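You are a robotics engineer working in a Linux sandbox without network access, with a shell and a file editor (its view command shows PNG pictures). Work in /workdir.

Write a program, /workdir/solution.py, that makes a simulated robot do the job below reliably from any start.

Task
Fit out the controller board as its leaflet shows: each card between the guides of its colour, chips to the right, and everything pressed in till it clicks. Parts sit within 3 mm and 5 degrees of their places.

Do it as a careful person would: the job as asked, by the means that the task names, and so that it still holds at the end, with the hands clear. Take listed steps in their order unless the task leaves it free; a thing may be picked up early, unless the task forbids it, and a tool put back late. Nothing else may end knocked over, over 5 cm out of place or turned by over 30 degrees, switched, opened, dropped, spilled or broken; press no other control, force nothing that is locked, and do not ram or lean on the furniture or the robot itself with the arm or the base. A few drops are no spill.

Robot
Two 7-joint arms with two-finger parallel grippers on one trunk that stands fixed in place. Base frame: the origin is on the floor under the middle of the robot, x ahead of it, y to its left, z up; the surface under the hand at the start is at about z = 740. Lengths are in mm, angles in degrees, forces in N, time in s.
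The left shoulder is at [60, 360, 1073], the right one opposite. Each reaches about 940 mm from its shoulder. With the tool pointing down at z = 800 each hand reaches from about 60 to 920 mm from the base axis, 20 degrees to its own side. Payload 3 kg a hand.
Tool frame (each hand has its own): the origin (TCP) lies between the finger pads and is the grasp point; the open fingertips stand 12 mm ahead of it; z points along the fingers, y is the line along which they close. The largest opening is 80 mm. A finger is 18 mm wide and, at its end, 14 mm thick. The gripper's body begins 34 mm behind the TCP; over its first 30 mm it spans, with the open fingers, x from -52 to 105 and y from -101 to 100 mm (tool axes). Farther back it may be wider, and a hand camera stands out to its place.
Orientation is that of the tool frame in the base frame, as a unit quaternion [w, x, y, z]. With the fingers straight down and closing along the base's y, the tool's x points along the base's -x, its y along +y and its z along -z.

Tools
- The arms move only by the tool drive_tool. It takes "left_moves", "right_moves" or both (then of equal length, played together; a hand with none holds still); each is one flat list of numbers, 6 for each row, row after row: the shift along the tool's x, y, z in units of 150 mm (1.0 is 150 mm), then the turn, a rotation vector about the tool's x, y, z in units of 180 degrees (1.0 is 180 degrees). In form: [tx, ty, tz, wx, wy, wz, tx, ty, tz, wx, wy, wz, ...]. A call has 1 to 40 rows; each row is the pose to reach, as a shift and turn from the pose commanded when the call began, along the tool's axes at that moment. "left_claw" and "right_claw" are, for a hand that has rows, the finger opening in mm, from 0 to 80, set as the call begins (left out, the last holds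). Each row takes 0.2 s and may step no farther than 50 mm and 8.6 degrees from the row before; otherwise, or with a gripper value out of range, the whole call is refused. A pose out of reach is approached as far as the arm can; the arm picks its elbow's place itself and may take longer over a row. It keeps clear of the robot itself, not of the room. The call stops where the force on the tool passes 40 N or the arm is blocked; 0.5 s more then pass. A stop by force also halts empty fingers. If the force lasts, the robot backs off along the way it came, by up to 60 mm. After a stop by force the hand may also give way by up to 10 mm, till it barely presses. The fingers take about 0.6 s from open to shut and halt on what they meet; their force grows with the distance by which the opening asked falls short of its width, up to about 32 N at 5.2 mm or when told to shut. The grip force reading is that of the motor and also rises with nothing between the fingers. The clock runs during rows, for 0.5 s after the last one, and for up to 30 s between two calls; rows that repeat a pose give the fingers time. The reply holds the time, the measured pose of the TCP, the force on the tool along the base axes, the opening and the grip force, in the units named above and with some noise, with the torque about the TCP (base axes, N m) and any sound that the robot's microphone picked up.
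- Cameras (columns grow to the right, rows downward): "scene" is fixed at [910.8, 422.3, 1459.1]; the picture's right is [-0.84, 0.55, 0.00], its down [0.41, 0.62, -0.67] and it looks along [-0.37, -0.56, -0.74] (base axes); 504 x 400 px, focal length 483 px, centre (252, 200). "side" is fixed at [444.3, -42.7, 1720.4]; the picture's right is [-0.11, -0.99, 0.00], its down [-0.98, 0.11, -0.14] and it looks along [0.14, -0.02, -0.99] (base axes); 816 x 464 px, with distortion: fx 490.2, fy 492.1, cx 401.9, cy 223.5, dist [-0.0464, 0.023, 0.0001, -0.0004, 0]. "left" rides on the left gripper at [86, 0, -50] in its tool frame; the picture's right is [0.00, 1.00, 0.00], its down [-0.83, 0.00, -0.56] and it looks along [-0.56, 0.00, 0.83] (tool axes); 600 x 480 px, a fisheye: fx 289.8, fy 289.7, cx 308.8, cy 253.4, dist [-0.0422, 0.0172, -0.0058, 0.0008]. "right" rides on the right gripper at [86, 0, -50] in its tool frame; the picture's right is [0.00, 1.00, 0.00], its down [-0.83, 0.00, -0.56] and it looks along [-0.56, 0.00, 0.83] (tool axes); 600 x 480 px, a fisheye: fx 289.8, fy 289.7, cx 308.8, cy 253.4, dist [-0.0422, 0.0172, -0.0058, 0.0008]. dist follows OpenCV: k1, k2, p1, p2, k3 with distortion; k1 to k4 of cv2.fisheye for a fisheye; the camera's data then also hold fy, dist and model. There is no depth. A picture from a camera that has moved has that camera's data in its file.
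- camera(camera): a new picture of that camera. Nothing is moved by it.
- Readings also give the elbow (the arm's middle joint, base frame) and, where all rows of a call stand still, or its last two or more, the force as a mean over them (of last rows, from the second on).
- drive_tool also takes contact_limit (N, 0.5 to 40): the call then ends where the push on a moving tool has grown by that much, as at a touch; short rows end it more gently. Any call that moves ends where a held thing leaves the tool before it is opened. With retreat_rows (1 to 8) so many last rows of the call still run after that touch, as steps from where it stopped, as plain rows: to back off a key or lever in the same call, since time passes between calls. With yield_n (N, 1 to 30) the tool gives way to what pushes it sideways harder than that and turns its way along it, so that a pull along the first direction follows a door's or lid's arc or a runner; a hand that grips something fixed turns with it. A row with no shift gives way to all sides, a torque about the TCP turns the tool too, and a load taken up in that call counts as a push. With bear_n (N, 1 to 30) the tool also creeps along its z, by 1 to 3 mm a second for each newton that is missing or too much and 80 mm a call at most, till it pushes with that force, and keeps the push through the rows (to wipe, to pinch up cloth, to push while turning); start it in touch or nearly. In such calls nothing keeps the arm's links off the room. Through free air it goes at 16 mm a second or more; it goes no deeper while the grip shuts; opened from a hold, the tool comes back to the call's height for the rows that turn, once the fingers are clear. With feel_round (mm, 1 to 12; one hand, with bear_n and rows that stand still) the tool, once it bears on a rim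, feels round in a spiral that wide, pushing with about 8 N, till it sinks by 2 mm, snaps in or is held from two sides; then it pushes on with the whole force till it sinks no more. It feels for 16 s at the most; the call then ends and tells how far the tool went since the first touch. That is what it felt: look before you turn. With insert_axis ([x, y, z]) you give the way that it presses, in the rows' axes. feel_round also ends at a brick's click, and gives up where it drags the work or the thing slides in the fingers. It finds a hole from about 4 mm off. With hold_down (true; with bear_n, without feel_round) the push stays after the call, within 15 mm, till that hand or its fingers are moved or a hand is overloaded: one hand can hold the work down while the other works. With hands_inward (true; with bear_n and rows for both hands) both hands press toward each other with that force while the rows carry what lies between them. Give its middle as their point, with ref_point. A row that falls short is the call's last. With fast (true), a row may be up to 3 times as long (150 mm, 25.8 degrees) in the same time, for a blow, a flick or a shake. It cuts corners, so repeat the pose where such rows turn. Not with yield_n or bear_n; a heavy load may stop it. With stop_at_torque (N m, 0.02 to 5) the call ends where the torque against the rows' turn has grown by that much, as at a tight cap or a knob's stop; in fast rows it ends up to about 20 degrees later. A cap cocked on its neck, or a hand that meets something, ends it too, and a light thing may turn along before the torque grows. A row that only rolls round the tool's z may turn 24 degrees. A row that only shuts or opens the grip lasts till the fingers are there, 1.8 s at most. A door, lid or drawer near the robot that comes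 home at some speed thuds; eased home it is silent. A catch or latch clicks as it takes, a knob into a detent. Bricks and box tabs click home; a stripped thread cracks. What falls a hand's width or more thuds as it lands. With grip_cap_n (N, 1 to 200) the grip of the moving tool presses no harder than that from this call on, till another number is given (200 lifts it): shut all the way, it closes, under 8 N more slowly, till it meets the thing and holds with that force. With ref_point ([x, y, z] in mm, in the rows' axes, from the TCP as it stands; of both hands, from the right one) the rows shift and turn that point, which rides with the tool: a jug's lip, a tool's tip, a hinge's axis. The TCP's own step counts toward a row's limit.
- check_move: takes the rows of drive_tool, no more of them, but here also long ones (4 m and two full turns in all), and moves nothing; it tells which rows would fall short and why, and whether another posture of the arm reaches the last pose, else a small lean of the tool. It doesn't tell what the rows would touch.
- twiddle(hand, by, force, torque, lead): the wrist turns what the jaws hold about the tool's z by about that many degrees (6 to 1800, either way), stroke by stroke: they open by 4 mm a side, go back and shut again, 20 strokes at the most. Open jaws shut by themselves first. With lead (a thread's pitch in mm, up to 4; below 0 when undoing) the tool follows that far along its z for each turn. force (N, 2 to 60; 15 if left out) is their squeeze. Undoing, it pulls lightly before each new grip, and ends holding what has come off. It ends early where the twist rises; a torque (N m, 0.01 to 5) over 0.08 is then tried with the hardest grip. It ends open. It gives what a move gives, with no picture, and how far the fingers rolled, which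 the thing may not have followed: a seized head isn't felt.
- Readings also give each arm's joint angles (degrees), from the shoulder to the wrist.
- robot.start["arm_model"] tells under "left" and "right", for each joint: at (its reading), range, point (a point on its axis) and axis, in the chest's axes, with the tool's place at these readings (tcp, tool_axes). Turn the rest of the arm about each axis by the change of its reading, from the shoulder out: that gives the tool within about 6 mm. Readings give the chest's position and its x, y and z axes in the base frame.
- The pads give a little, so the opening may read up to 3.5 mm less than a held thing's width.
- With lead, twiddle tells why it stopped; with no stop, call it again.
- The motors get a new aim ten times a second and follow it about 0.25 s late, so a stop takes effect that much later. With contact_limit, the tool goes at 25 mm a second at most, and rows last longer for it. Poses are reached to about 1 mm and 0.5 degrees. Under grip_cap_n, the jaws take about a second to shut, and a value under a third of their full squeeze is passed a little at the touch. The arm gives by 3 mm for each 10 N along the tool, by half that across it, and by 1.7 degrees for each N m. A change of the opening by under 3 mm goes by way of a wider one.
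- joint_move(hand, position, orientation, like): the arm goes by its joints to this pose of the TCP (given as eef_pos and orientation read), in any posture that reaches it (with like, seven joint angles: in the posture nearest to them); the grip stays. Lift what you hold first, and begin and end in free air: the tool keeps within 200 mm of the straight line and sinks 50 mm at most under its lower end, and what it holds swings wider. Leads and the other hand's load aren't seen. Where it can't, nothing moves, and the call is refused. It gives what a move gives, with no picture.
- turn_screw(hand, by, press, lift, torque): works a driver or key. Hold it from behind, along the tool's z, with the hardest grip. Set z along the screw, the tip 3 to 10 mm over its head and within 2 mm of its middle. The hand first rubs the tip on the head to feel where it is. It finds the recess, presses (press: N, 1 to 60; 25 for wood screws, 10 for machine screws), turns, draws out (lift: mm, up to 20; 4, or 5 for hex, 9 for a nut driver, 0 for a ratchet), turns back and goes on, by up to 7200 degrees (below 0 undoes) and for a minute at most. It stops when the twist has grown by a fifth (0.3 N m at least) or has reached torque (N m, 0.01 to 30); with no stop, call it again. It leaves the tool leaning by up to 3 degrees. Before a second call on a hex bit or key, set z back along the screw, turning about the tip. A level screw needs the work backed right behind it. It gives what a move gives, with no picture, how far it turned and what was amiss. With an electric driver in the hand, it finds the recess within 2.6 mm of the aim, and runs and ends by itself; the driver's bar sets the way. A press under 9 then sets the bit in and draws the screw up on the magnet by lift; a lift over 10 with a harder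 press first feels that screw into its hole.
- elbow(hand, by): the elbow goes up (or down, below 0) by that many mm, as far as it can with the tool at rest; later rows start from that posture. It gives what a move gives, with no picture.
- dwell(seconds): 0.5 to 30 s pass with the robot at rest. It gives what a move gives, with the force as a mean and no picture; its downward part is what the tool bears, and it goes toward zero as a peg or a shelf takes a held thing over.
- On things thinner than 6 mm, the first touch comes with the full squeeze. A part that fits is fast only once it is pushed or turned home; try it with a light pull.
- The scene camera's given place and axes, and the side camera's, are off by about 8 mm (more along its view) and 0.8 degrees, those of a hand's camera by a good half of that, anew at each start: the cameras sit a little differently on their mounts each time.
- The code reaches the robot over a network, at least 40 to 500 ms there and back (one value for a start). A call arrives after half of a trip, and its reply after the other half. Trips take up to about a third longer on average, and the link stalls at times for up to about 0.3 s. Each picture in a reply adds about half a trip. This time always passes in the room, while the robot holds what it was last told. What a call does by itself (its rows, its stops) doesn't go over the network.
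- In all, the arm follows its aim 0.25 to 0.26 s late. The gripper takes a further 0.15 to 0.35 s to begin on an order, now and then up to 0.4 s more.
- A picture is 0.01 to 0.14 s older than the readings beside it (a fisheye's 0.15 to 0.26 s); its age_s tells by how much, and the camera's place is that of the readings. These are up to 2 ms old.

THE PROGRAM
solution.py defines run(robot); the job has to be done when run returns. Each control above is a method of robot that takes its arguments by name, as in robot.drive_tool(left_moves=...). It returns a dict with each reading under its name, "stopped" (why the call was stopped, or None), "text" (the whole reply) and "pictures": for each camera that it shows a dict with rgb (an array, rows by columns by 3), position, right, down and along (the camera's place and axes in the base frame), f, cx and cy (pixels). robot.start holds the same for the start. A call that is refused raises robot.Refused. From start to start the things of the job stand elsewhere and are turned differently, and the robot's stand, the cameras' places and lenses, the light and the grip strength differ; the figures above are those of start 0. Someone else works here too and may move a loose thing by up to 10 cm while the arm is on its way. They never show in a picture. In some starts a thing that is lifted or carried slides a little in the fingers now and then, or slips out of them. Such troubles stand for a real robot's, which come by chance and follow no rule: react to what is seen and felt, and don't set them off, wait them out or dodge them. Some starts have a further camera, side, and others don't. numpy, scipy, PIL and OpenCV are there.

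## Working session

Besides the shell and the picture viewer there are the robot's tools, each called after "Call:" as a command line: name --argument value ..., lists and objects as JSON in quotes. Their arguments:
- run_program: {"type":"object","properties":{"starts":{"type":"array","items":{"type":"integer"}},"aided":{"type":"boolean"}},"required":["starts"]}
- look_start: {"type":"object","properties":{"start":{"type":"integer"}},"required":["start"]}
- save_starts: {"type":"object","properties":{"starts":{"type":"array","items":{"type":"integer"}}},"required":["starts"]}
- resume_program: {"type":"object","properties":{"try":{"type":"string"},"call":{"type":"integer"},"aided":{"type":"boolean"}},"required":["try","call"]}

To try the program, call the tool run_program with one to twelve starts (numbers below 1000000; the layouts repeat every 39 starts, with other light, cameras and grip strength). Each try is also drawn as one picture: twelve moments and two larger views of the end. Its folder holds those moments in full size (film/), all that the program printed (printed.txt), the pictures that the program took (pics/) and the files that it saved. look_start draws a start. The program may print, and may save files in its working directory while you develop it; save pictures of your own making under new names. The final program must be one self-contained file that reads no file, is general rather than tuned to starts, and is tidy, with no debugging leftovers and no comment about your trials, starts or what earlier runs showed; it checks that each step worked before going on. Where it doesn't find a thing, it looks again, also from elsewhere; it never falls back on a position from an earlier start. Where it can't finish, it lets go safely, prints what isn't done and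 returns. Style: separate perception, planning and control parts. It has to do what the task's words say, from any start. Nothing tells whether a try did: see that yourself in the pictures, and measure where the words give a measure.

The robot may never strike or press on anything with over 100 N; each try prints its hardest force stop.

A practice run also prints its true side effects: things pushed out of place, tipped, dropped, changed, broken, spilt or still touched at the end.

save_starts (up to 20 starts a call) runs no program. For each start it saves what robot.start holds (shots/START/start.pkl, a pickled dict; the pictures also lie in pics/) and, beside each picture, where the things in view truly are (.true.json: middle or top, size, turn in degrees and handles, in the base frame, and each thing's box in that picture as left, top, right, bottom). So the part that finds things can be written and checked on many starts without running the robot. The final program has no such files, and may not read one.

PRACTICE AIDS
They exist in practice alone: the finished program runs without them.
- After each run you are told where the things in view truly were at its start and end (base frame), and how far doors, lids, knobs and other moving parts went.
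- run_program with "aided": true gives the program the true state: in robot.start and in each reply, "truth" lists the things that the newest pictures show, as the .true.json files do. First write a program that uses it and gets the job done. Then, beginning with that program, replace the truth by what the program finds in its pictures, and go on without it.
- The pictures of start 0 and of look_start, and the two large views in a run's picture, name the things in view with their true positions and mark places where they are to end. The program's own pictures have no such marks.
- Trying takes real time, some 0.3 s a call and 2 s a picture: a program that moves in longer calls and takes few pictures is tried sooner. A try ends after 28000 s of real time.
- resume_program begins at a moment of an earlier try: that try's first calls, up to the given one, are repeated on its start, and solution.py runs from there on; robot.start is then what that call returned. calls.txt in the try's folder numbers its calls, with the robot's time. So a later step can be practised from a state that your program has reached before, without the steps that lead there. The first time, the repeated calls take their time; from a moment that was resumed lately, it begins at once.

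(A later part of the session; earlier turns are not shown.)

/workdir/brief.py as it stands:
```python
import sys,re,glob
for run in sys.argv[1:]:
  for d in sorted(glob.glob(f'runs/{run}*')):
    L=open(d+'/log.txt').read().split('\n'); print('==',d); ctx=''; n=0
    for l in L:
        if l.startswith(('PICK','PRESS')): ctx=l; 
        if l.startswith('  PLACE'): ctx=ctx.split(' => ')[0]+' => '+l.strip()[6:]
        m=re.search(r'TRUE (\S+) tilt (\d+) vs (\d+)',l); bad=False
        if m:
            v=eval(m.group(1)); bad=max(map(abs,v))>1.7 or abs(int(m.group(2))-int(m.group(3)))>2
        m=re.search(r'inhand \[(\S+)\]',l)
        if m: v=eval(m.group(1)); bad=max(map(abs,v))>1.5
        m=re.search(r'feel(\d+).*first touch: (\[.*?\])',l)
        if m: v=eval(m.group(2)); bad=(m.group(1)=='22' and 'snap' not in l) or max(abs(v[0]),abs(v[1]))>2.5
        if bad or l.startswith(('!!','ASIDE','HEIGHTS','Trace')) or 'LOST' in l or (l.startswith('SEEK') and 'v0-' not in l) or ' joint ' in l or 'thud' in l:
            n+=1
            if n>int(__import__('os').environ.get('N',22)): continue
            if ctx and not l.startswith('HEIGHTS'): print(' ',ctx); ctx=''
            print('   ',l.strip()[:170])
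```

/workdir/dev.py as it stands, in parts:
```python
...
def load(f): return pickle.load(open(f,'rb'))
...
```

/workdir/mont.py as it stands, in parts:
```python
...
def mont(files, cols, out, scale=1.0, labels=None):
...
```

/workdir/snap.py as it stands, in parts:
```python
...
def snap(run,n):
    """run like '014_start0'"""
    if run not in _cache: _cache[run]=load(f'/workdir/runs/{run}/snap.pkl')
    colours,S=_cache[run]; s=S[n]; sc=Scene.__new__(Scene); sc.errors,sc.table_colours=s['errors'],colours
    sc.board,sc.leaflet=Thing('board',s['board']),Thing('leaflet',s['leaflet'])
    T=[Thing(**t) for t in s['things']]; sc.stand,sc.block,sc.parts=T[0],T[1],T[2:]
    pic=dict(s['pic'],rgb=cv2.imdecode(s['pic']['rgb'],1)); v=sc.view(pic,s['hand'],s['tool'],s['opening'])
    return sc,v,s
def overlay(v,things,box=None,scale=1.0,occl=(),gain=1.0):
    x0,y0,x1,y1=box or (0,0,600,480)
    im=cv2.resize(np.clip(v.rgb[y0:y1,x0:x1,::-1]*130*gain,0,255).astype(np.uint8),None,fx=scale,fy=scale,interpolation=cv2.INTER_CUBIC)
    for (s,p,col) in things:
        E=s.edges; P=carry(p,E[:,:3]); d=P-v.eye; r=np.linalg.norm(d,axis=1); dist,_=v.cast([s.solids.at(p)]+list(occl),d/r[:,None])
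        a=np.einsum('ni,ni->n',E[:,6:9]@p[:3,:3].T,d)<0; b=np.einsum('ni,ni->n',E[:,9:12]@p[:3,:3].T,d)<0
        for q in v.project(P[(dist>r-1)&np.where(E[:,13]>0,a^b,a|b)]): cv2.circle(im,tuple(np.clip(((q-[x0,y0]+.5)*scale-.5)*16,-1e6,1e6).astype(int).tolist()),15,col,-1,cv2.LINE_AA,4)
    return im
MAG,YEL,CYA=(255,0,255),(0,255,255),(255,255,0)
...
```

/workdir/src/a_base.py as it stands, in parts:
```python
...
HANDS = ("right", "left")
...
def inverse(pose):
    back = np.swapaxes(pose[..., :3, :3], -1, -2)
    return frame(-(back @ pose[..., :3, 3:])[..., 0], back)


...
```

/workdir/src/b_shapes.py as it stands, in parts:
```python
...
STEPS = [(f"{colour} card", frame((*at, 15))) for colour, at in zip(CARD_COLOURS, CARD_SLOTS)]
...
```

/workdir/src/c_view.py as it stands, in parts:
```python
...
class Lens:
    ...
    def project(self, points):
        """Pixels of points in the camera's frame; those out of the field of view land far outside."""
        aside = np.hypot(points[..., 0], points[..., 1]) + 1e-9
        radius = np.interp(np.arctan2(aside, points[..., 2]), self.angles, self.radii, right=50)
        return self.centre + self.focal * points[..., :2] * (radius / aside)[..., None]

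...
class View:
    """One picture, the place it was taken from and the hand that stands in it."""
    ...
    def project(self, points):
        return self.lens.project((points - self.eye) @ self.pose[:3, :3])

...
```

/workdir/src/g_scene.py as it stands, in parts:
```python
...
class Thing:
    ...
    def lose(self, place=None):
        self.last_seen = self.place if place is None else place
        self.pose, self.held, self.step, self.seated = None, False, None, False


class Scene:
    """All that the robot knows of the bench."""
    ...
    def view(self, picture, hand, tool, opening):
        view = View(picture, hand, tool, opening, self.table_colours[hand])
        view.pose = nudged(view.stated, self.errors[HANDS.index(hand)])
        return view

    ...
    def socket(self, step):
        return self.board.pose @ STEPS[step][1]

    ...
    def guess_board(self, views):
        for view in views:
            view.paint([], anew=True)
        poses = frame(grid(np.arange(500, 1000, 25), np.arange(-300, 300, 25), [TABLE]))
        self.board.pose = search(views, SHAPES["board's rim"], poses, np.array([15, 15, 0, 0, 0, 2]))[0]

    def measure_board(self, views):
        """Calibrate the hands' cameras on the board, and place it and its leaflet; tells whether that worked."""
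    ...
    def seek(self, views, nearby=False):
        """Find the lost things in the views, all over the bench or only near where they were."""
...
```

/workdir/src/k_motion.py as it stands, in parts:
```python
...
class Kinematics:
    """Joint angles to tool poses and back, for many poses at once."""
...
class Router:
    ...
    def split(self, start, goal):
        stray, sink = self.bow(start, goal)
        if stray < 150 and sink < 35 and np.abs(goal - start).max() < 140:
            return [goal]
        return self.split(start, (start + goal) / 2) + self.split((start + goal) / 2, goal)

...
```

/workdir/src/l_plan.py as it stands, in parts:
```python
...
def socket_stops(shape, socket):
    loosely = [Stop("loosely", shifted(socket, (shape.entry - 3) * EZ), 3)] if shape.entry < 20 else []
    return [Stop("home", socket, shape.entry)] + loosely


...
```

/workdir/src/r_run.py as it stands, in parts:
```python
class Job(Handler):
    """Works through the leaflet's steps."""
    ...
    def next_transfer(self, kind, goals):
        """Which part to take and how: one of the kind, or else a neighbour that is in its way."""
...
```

View /workdir/v/a.png

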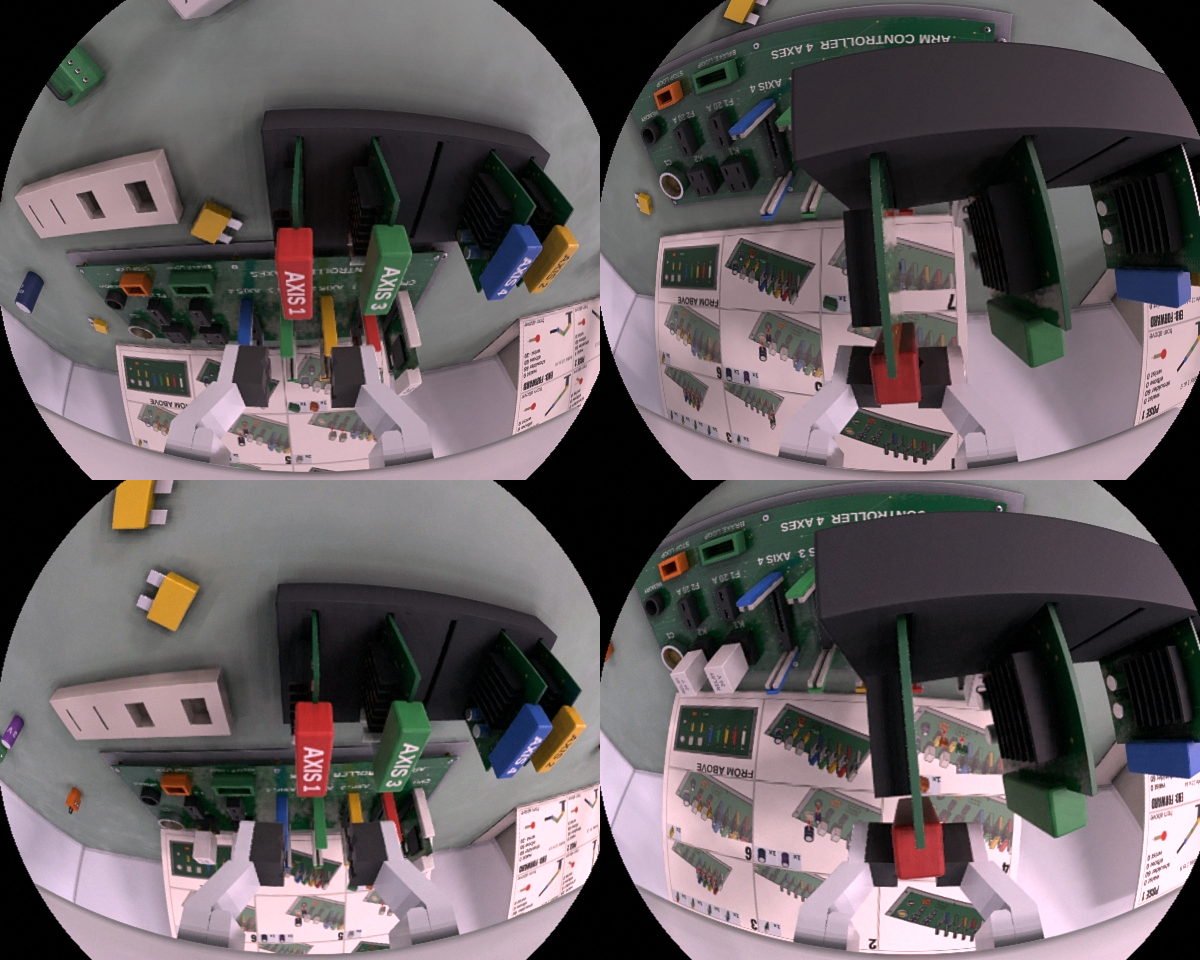

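```bash
cd /workdir && tail -22 runs/018_start469/calls.txt | tr '\n' ';'; echo; ls runs/018_start469/pics | tail -8; ls -la --time-style=full-iso runs/018_start469 runs/018_start470 | cut -c24-100; free -g | head -2; N=12 python brief.py 018_start470 018_start479 018_start482 018_start484 018_start47[1478] 018_start480 | cut -c1-170
```

```text
170 309.7 s camera;171 311.4 s joint_move;172 314.0 s drive_tool;173 315.4 s drive_tool;174 316.6 s joint_move;175 317.8 s joint_move;176 321.6 s joint_move;177 322.9 s dwell;178 323.2 s camera;179 324.3 s drive_tool;180 328.0 s joint_move;181 329.2 s dwell;182 329.5 s camera;183 332.1 s joint_move;184 333.4 s dwell;185 333.7 s camera;186 336.4 s joint_move;187 337.6 s dwell;188 337.9 s camera;189 340.1 s joint_move;190 341.4 s dwell;191 341.7 s camera;
215_right.json
215_right.png
218_right.json
218_right.png
221_right.json
221_right.png
225_right.json
225_right.png


nt    4096 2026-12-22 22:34:12.914985554 +0000 .
nt    4096 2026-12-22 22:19:30.478953302 +0000 ..
nt    3928 1970-01-01 00:00:00.000000000 +0000 calls.txt
nt    4096 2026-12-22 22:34:12.886985553 +0000 film
nt 1369957 1970-01-01 00:00:00.000000000 +0000 film.png
nt    4096 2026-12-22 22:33:47.662984631 +0000 pics
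nt      55 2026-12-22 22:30:49.218978109 +0000 printed.txt
nt  103460 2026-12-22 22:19:28.431776428 +0000 solution.py



nt    4096 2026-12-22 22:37:27.030992649 +0000 .
nt    4096 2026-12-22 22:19:30.478953302 +0000 ..
nt    6034 1970-01-01 00:00:00.000000000 +0000 calls.txt
nt    4096 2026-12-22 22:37:26.998992648 +0000 film
nt 1213418 1970-01-01 00:00:00.000000000 +0000 film.png
nt    4504 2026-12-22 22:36:53.222991413 +0000 log.txt
nt    4096 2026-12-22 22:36:46.662991173 +0000 pics
nt    1245 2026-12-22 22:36:53.220547153 +0000 printed.txt
nt 9260744 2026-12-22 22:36:53.230991413 +0000 snap.pkl
nt  103460 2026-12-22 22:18:32.183773190 +0000 solution.py
               total        used        free      shared  buff/cache   available
Mem:               3           0           3           0           0           3
== runs/018_start470
  PICK #94 green card [554.8,60.7,821.4] left w13 open27 tilt3 cost5.9
    #103 202s l joint [554.6,61.2,867.6] F[-0.7,0.6,0.6] w0.0 the held thing left the tool; the commanded pose i
    !! #103 the left arm was stopped on its way
    SEEK v21-24 [('green card', '[534.7,-22.2,747.3] up0.09')] lost []
    !! #117 there is no way to take a green card to its place
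    SEEK v25-28 [('green card', '[535.7,-22.,746.5] up0.00')] lost []
    !! #131 there is no way to take a green card to its place
    SEEK v29-32 [('green card', '[535.7,-22.1,746.5] up0.00')] lost []
    !! #144 there is no way to take a green card to its place
    SEEK v33-36 [('green card', '[535.7,-22.,746.5] up0.00')] lost []
    !! #157 there is no way to take a green card to its place
    SEEK v37-40 [('green card', '[535.7,-22.,746.5] up0.00')] lost []
    !! #170 there is no way to take a green card to its place
== runs/018_start479
  PICK #61 red card [556.7,73.2,821.4] left w13 open22 tilt3 cost7.7 => #70 home tool[738.5,99.9,836.8] tilt0 rel19
    v17 TRUE [-1.1,-0.1,6.1] tilt 2 vs 0
  PICK #78 yellow card [553.6,217.2,821.4] left w13 open22 tilt3 cost7.9
    #87 143s l joint [556.2,217.2,899.5] F[-1.,0.7,1.8] w0.2 the held thing left the tool; the commanded pose i
    !! #87 the left arm was stopped on its way
    SEEK v19-22 [('yellow card', '[553.5,217.5,821.4] up1.00')] lost []
  PICK #177 relay [717.4,270.3,767.5] left w28 open42 tilt30 cost9.8 => #187 home tool[763.,-103.,805.] tilt30 rel42
    !! #187 the left arm refused a move: it found no way there; nothing moved
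    !! halving [5.6,54.6,2.6,57.3,0.2,98.3,4.7] [26.8,59.7,4.1,49.1,26.7,58.9,107.]
  PICK #320 fuse [610.,-320.,744.5] right w29 open43 tilt30 cost18.8 => #332 slot tool[575.6,-192.9,770.8] tilt60 rel43
    v47 TRUE [1.,-0.3,2.4] tilt 4 vs 0
    v47 inhand [1.2,0.,2.1]
    v48 TRUE [0.,-0.3,0.1] tilt 4 vs 0
    HEIGHTS v55 [-0.2,-0.3,0.2,-0.3,0.3,0.2,0.6,1.1,0.9,0.5,0.7,-0.1,0.1]
== runs/018_start482
  PICK #77 yellow card [517.9,100.5,821.4] right w13 open22 tilt3 cost7.9
    #86 181s r joint [518.5,99.4,869.3] F[0.5,-0.2,0.] w0.0 the held thing left the tool; the commanded pose i
    !! #86 the right arm was stopped on its way
    SEEK v19-22 [('yellow card', '[523.3,84.8,776.9] up0.01')] lost []
  PICK #181 blue card [380.,210.,749.8] left w44 open58 tilt45 cost17.0
    #192 373s l joint [385.8,205.2,796.6] F[-0.3,-0.1,-0.3] w0.0 the held thing left the tool; the commanded pose i
    !! #192 the left arm was stopped on its way
    SEEK v34-36 [('blue card', '[381.1,201.6,749.8] up0.00')] lost []
  PICK #402 fuse [574.8,-232.3,765.] right w9 open23 tilt40 cost8.7 => #411 home tool[709.,-155.1,787.9] tilt40 rel23
    v61 TRUE [-2.4,-0.4,2.1] tilt 4 vs 0
    HEIGHTS v66 [-0.6,-0.8,0.,-0.3,-0.2,-0.4,0.1,0.4,0.2,0.,0.,-0.3,0.1]
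== runs/018_start484
  PICK #78 yellow card [567.9,238.7,821.4] left w13 open22 tilt3 cost7.9
    #87 147s l joint [568.9,238.4,887.5] F[-2.5,0.1,2.3] w0.0 the held thing left the tool; the commanded pose i
    !! #87 the left arm was stopped on its way
    SEEK v19-22 [('yellow card', '[535.3,241.4,821.5] up0.80')] lost []
  PICK #318 orange plug [788.4,-264.5,759.5] right w21 open35 tilt5 cost4.8 => #328 home tool[664.5,-107.1,780.6] tilt5 rel35
    v49 TRUE [0.8,0.2,2.6] tilt 0 vs 0
    HEIGHTS v52 [-0.,-1.,0.2,-0.,0.2,1.,0.1,0.9,1.1,0.5,0.2,0.1,0.6]
== runs/018_start471
  PICK #78 yellow card [566.6,146.3,821.4] left w13 open22 tilt3 cost7.9 => #87 home tool[737.,63.2,839.9] tilt0 rel19
    v19 TRUE [-0.9,0.4,2.7] tilt 1 vs 0
  PICK #210 capacitor [458.7,-82.7,763.] right w30 open44 tilt5 cost4.6 => #221 home tool[759.6,-153.,788.8] tilt5 rel44
    v34 TRUE [1.8,-0.2,-0.] tilt 0 vs 0
    HEIGHTS v51 [-0.2,-0.3,-0.2,-0.5,-0.4,-0.4,-0.2,0.4,0.2,-0.,0.,-0.2,0.5]
== runs/018_start474
  PICK #77 yellow card [579.8,228.9,821.4] left w13 open22 tilt3 cost7.9 => #86 home tool[737.5,63.1,839.6] tilt0 rel19
    v19 TRUE [-1.,-0.2,3.5] tilt 1 vs 0
    HEIGHTS v45 [-0.3,-0.5,-0.1,-0.5,-0.4,-0.4,-0.3,0.4,-0.4,-0.3,-0.1,-0.,0.6]
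== runs/018_start477
    HEIGHTS v49 [-0.3,-0.5,-0.,-0.2,0.1,-0.,-0.2,0.7,0.5,0.4,0.4,0.1,0.]
== runs/018_start478
  PICK #128 relay [482.9,-60.8,767.5] right w28 open42 tilt10 cost4.7 => #137 home tool[762.9,-108.3,792.2] tilt10 rel42
    !! #147 there is no way to take a relay to its place
    SEEK v26-29 [('relay', '[984.5,-202.,755.4] up0.00')] lost []
    !! #159 there is no way to take a relay to its place
    SEEK v30-32 [('relay', '[995.5,-202.3,755.9] up-0.03')] lost []
    !! #168 there is no way to take a relay to its place
    SEEK v33-35 [('relay', '[995.5,-200.2,756.5] up-1.00')] lost []
    !! #177 there is no way to take a relay to its place
    SEEK v36-38 [('relay', '[994.2,-200.2,756.5] up-1.00')] lost []
    !! #186 there is no way to take a relay to its place
    SEEK v39-41 [('relay', '[992.8,-201.7,755.3] up0.00')] lost []
    !! #195 there is no way to take a relay to its place
    SEEK v42-44 [('relay', '[995.,-200.4,756.5] up-1.00')] lost []
== runs/018_start480
    HEIGHTS v51 [-0.5,-0.7,-0.3,-0.4,-0.5,-0.7,-0.7,0.1,-0.2,-0.5,-0.7,-0.2,-0.3]
```

```bash
cd /workdir && ls runs/018_start469/pics | grep png | tr '\n' ' '; cat runs/018_start469/pics/225_right.json | tr -d ' \n' | cut -c1-500; cat > t_l.py <<'EOF'
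from snap import *
import resource,faulthandler
resource.setrlimit(resource.RLIMIT_AS,(3<<30,3<<30)); faulthandler.dump_traceback_later(100,exit=True)
def pic(f):
    p=json.load(open(f[:-3]+'json')); p['rgb']=cv2.imread(f)[...,::-1]; return p
F=sorted(glob.glob('runs/018_start469/pics/*.png'))
st=load('shots/1/start.pkl'); st['pictures']={f.split('_')[-1][:-4]:pic(f) for f in F if '/000_' in f}
F=[f for f in F if '/000_' not in f]; sc=Scene(st)
def V(f,o):
    p=pic(f); h=f.split('_')[-1][:-4]; return sc.view(p,h,View(p,h).stated@inverse(MOUNT),o)
vs=[V(f,80) for f in F[:14]]; sc.guess_board(sc.first_views+vs[:4]); print(sc.measure_board(vs)); sc.seek(vs)
for step in range(7):
    p=[p for p in sc.parts if p.kind==STEPS[step][0] and p.step is None][0]; p.step,p.seated,p.pose=step,True,sc.socket(step)
c=sc.parts[7]; c.lose(np.array([695,-153,860.]))
vs=[V(f,0) for f in F[-4:]]; mont([overlay(v,[]) for v in vs],2,'v/a.png')
t=time.time(); sc.seek(vs,nearby=True); print(time.time()-t,c.pose)
mont([overlay(v,[(c.shape,c.pose,MAG)]) for v in vs],2,'v/a.png')
st=load('shots/1/start.pkl'); j=Job.__new__(Job); j.scene=sc; j.arms={h:Kinematics(st,h) for h in HANDS}; j.failures=[]; j.hands={}
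t=time.time(); print(j.next_transfer('memory cell',socket_stops(c.shape,sc.socket(7))),time.time()-t, resource.getrusage(0).ru_maxrss)
EOF
python t_l.py 2>&1 | tail -22
```

```text
000_left.png 000_right.png 000_scene.png 000_side.png 005_left.png 008_left.png 014_right.png 018_right.png 022_right.png 025_right.png 029_right.png 032_right.png 036_right.png 041_left.png 045_left.png 049_left.png 052_left.png 056_left.png 061_left.png 071_left.png 081_left.png 091_left.png 102_left.png 111_left.png 120_left.png 130_left.png 140_right.png 149_right.png 159_right.png 169_right.png 181_right.png 191_right.png 202_right.png 211_right.png 215_right.png 218_right.png 221_right.png 225_right.png {"position":[708.4,-163.0,979.7],"right":[-0.5015,-0.8652,-0.0034],"down":[-0.8632,0.5001,0.069],"along":[-0.0581,0.0376,-0.9976],"f":289.8,"cx":308.8,"cy":253.4,"fy":289.7,"dist":[-0.0422,0.0172,-0.0058,0.0008],"model":"fisheye","age_s":0.213}
True
1.5640547275543213 [[  -0.11   -0.12    0.99  732.07]
 [   0.83   -0.56    0.02 -127.55]
 [   0.55    0.82    0.16  759.52]
 [   0.      0.      0.      1.  ]]
(Thing(kind='memory cell', pose=array([[  -0.11,   -0.12,    0.99,  732.07],
       [   0.83,   -0.56,    0.02, -127.55],
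       [   0.55,    0.82,    0.16,  759.52],
       [   0.  ,    0.  ,    0.  ,    1.  ]]), last_seen=array([ 695., -153.,  860.]), held=False, step=None, seated=False), Transfer(hand='right', grip=array([[-0.87,  0.  , -0.5 ,  2.54],
       [ 0.5 ,  0.  , -0.87, 12.39],
       [ 0.  , -1.  ,  0.  , 17.  ],
       [ 0.  ,  0.  ,  0.  ,  1.  ]]), opening=np.float64(48.0), stop=Stop(way='table', pose=array([[ -0.71,  -0.  ,   0.71, 367.98],
       [  0.71,  -0.  ,   0.71,  87.98],
       [  0.  ,   1.  ,   0.  , 748.33],
       [  0.  ,   0.  ,   0.  ,   1.  ]]), depth=0, holder=None), target=array([[ -0.61,   0.35,   0.71, 367.98],
       [  0.61,  -0.35,   0.71,  87.98],
       [  0.5 ,   0.87,   0.  , 748.33],
       [  0.  ,   0.  ,   0.  ,   1.  ]]), release=np.float64(48.0), cost=np.float64(17.694877735831927))) 25.06757354736328 1645772
```

View /workdir/v/a.png

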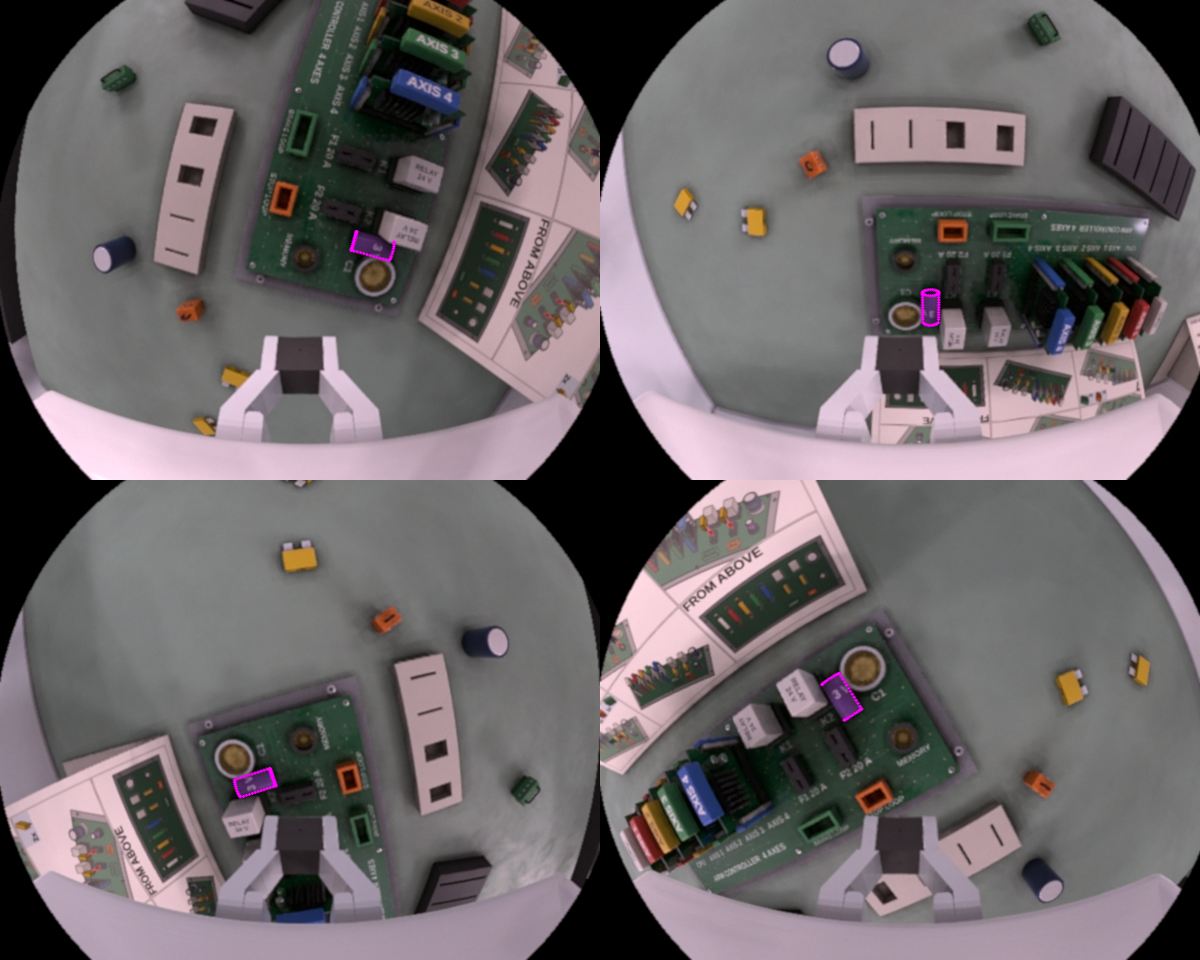

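```bash
cd /workdir && sed -i '/^t=time.time(); print(j.next/d; /^st=load(.shots.1.start.pkl.); j=Job/d' t_l.py && cat >> t_l.py <<'EOF'
ims=[]
for v in vs:
    q=v.project(c.place).astype(int); ims.append(overlay(v,[],(q[0]-36,q[1]-36,q[0]+39,q[1]+39),4,gain=1.4))
a=snap('018_start470',24); b=snap('018_start470',26)
card=[t for t in snap('018_start470',25)[0].parts if t.kind=='green card'][0]
for sc_,v,s in (a,b):
    q=v.project(card.place).astype(int); ims.append(overlay(v,[],(max(q[0]-150,0),max(q[1]-150,0),max(q[0]-150,0)+300,max(q[1]-150,0)+300),1,gain=1.4))
for n in (1,12):
    sc_,v,s=snap('018_start478',n); q=v.project(np.array([709,228,765.])).astype(int); print(q); x,y=np.clip(q-150,0,[300,180]); ims.append(overlay(v,[],(x,y,x+300,y+300),1))
mont(ims,4,'v/a.png')
sc=snap('018_start478',14)[0]; print([(t.kind,t.place) for t in sc.parts if t.kind=='relay'])
EOF
python t_l.py 2>&1 | tail -4; grep -m2 "SEEK" runs/018_start478/log.txt | cut -c1-200; sed -n '/PICK #77/,/PICK #2[0-9][0-9] relay/p' runs/018_start482/log.txt | grep -v "^    #.* drive" | cut -c1-140 | head -48
```

```text
  File "/workdir/src/a_base.py", line 69, in carry
    return pose[..., :3, :3] @ np.asarray(points, float) + pose[..., :3, 3]
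           ~~~~^^^^^^^^^^^^^
TypeError: 'NoneType' object is not subscriptable
SEEK v0-13  lost []
SEEK v26-29 [('relay', '[984.5,-202.,755.4] up0.00')] lost []
PICK #77 yellow card [517.9,100.5,821.4] right w13 open22 tilt3 cost7.9
    v18 track yellow card [-0.3,-0.,-0.] [0.,0.,0.1] g0.89
    #84 177s r grope4 [518.,99.7,829.1] F[-0.3,-0.2,0.3] w21.3 
    #86 181s r joint [518.5,99.4,869.3] F[0.5,-0.2,0.] w0.0 the held thing left the tool; the commanded pose i
!! #86 the right arm was stopped on its way
SEEK v19-22 [('yellow card', '[523.3,84.8,776.9] up0.01')] lost []
PICK #101 blue card [518.1,64.5,821.4] left w44 open58 tilt42 cost11.2
    v23 track blue card [0.3,0.2,-0.] [0.,0.,0.] g0.64
    #108 226s l grope4 [518.5,71.2,829.4] F[0.,0.3,0.5] w58.8 
  PLACE #112 table tool[385.6,204.4,756.7] tilt45 rel58
    v24 TRUE [-0.8,-0.3,-0.2] tilt 90 vs 90
    v24 inhand [0.,0.,0.]
    v25 TRUE [-0.3,0.1,-0.2] tilt 90 vs 90
    v25 inhand [0.2,0.,0.2]
    #121 246s l grope2.5 [385.1,204.4,757.] F[0.5,0.,-0.2] w43.3 the force on the tool changed by as much as was as
PICK #124 yellow card [523.3,84.8,776.9] left w44 open58 tilt0 cost20.1
    v26 track yellow card [0.2,-0.2,-0.1] [0.,-0.2,-0.3] g0.75
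    #131 264s l grope4 [522.7,79.5,780.3] F[-1.3,-0.4,-1.4] w58.3 
  PLACE #134 table tool[595.,240.,753.3] tilt0 rel58
    v27 TRUE [-0.3,-0.8,-0.2] tilt 90 vs 90
    #140 278s l grope2.5 [595.5,239.3,752.9] F[0.5,-0.3,0.1] w43.5 the force on the tool changed by as much as was as
PICK #143 yellow card [590.,240.,749.8] left w44 open58 tilt45 cost11.4
    v28 track yellow card [0.2,0.2,-0.] [-0.,0.8,0.] g0.76
    #150 294s l grope4 [597.7,240.1,756.4] F[0.5,0.1,0.3] w58.2 
  PLACE #153 home tool[738.2,19.7,839.1] tilt45 rel58
    v29 TRUE [-0.1,-0.3,0.2] tilt 0 vs 0
    v29 inhand [-0.2,0.,0.2]
    v30 TRUE [0.1,-0.3,0.1] tilt 0 vs 0
    v30 inhand [0.,0.,0.]
    #161 313s l grope3 [738.,20.,839.6] F[-1.2,-0.5,-2.7] w43.0 heard: snap the force on the tool changed by as much as was as
PICK #163 green card [518.,-7.5,821.4] right w13 open27 tilt3 cost5.9
    v31 track green card [-0.4,-0.1,-0.] [0.,-0.,-0.4] g0.59
    #170 332s r grope4 [517.4,-8.1,825.6] F[0.7,-0.7,-0.1] w27.0 
  PLACE #173 home tool[738.1,-23.1,836.] tilt0 rel19
    v32 TRUE [-0.4,0.4,-0.] tilt 0 vs 0
    #178 345s r grope3 [737.7,-22.8,878.8] F[-0.7,-0.2,-0.3] w12.5 the force on the tool changed by as much as was as
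    #179 350s r feel22/3 [737.5,-23.2,836.4] F[-0.4,-0.5,0.4] w12.5 first touch: [-0.4, -0.3, -0.8] heard: snap it sank and bears again, or 
PICK #181 blue card [380.,210.,749.8] left w44 open58 tilt45 cost17.0
    v33 track blue card [0.5,0.1,-0.] [-0.,-0.3,-0.] g0.77
    #189 369s l grope4 [386.1,204.7,756.5] F[-0.1,0.2,0.5] w58.1 
    #192 373s l joint [385.8,205.2,796.6] F[-0.3,-0.1,-0.3] w0.0 the held thing left the tool; the commanded pose i
!! #192 the left arm was stopped on its way
SEEK v34-36 [('blue card', '[381.1,201.6,749.8] up0.00')] lost []
PICK #204 blue card [381.1,201.6,749.8] left w44 open58 tilt45 cost21.0
    v37 track blue card [-0.,0.4,-0.] [-0.,-0.1,-0.] g0.76
    #211 406s l grope4 [386.8,195.8,756.3] F[-0.1,0.,0.2] w58.6 
  PLACE #214 slot tool[517.8,105.8,830.1] tilt42 rel58
    v38 TRUE [0.1,-1.,-0.1] tilt 3 vs 3
```

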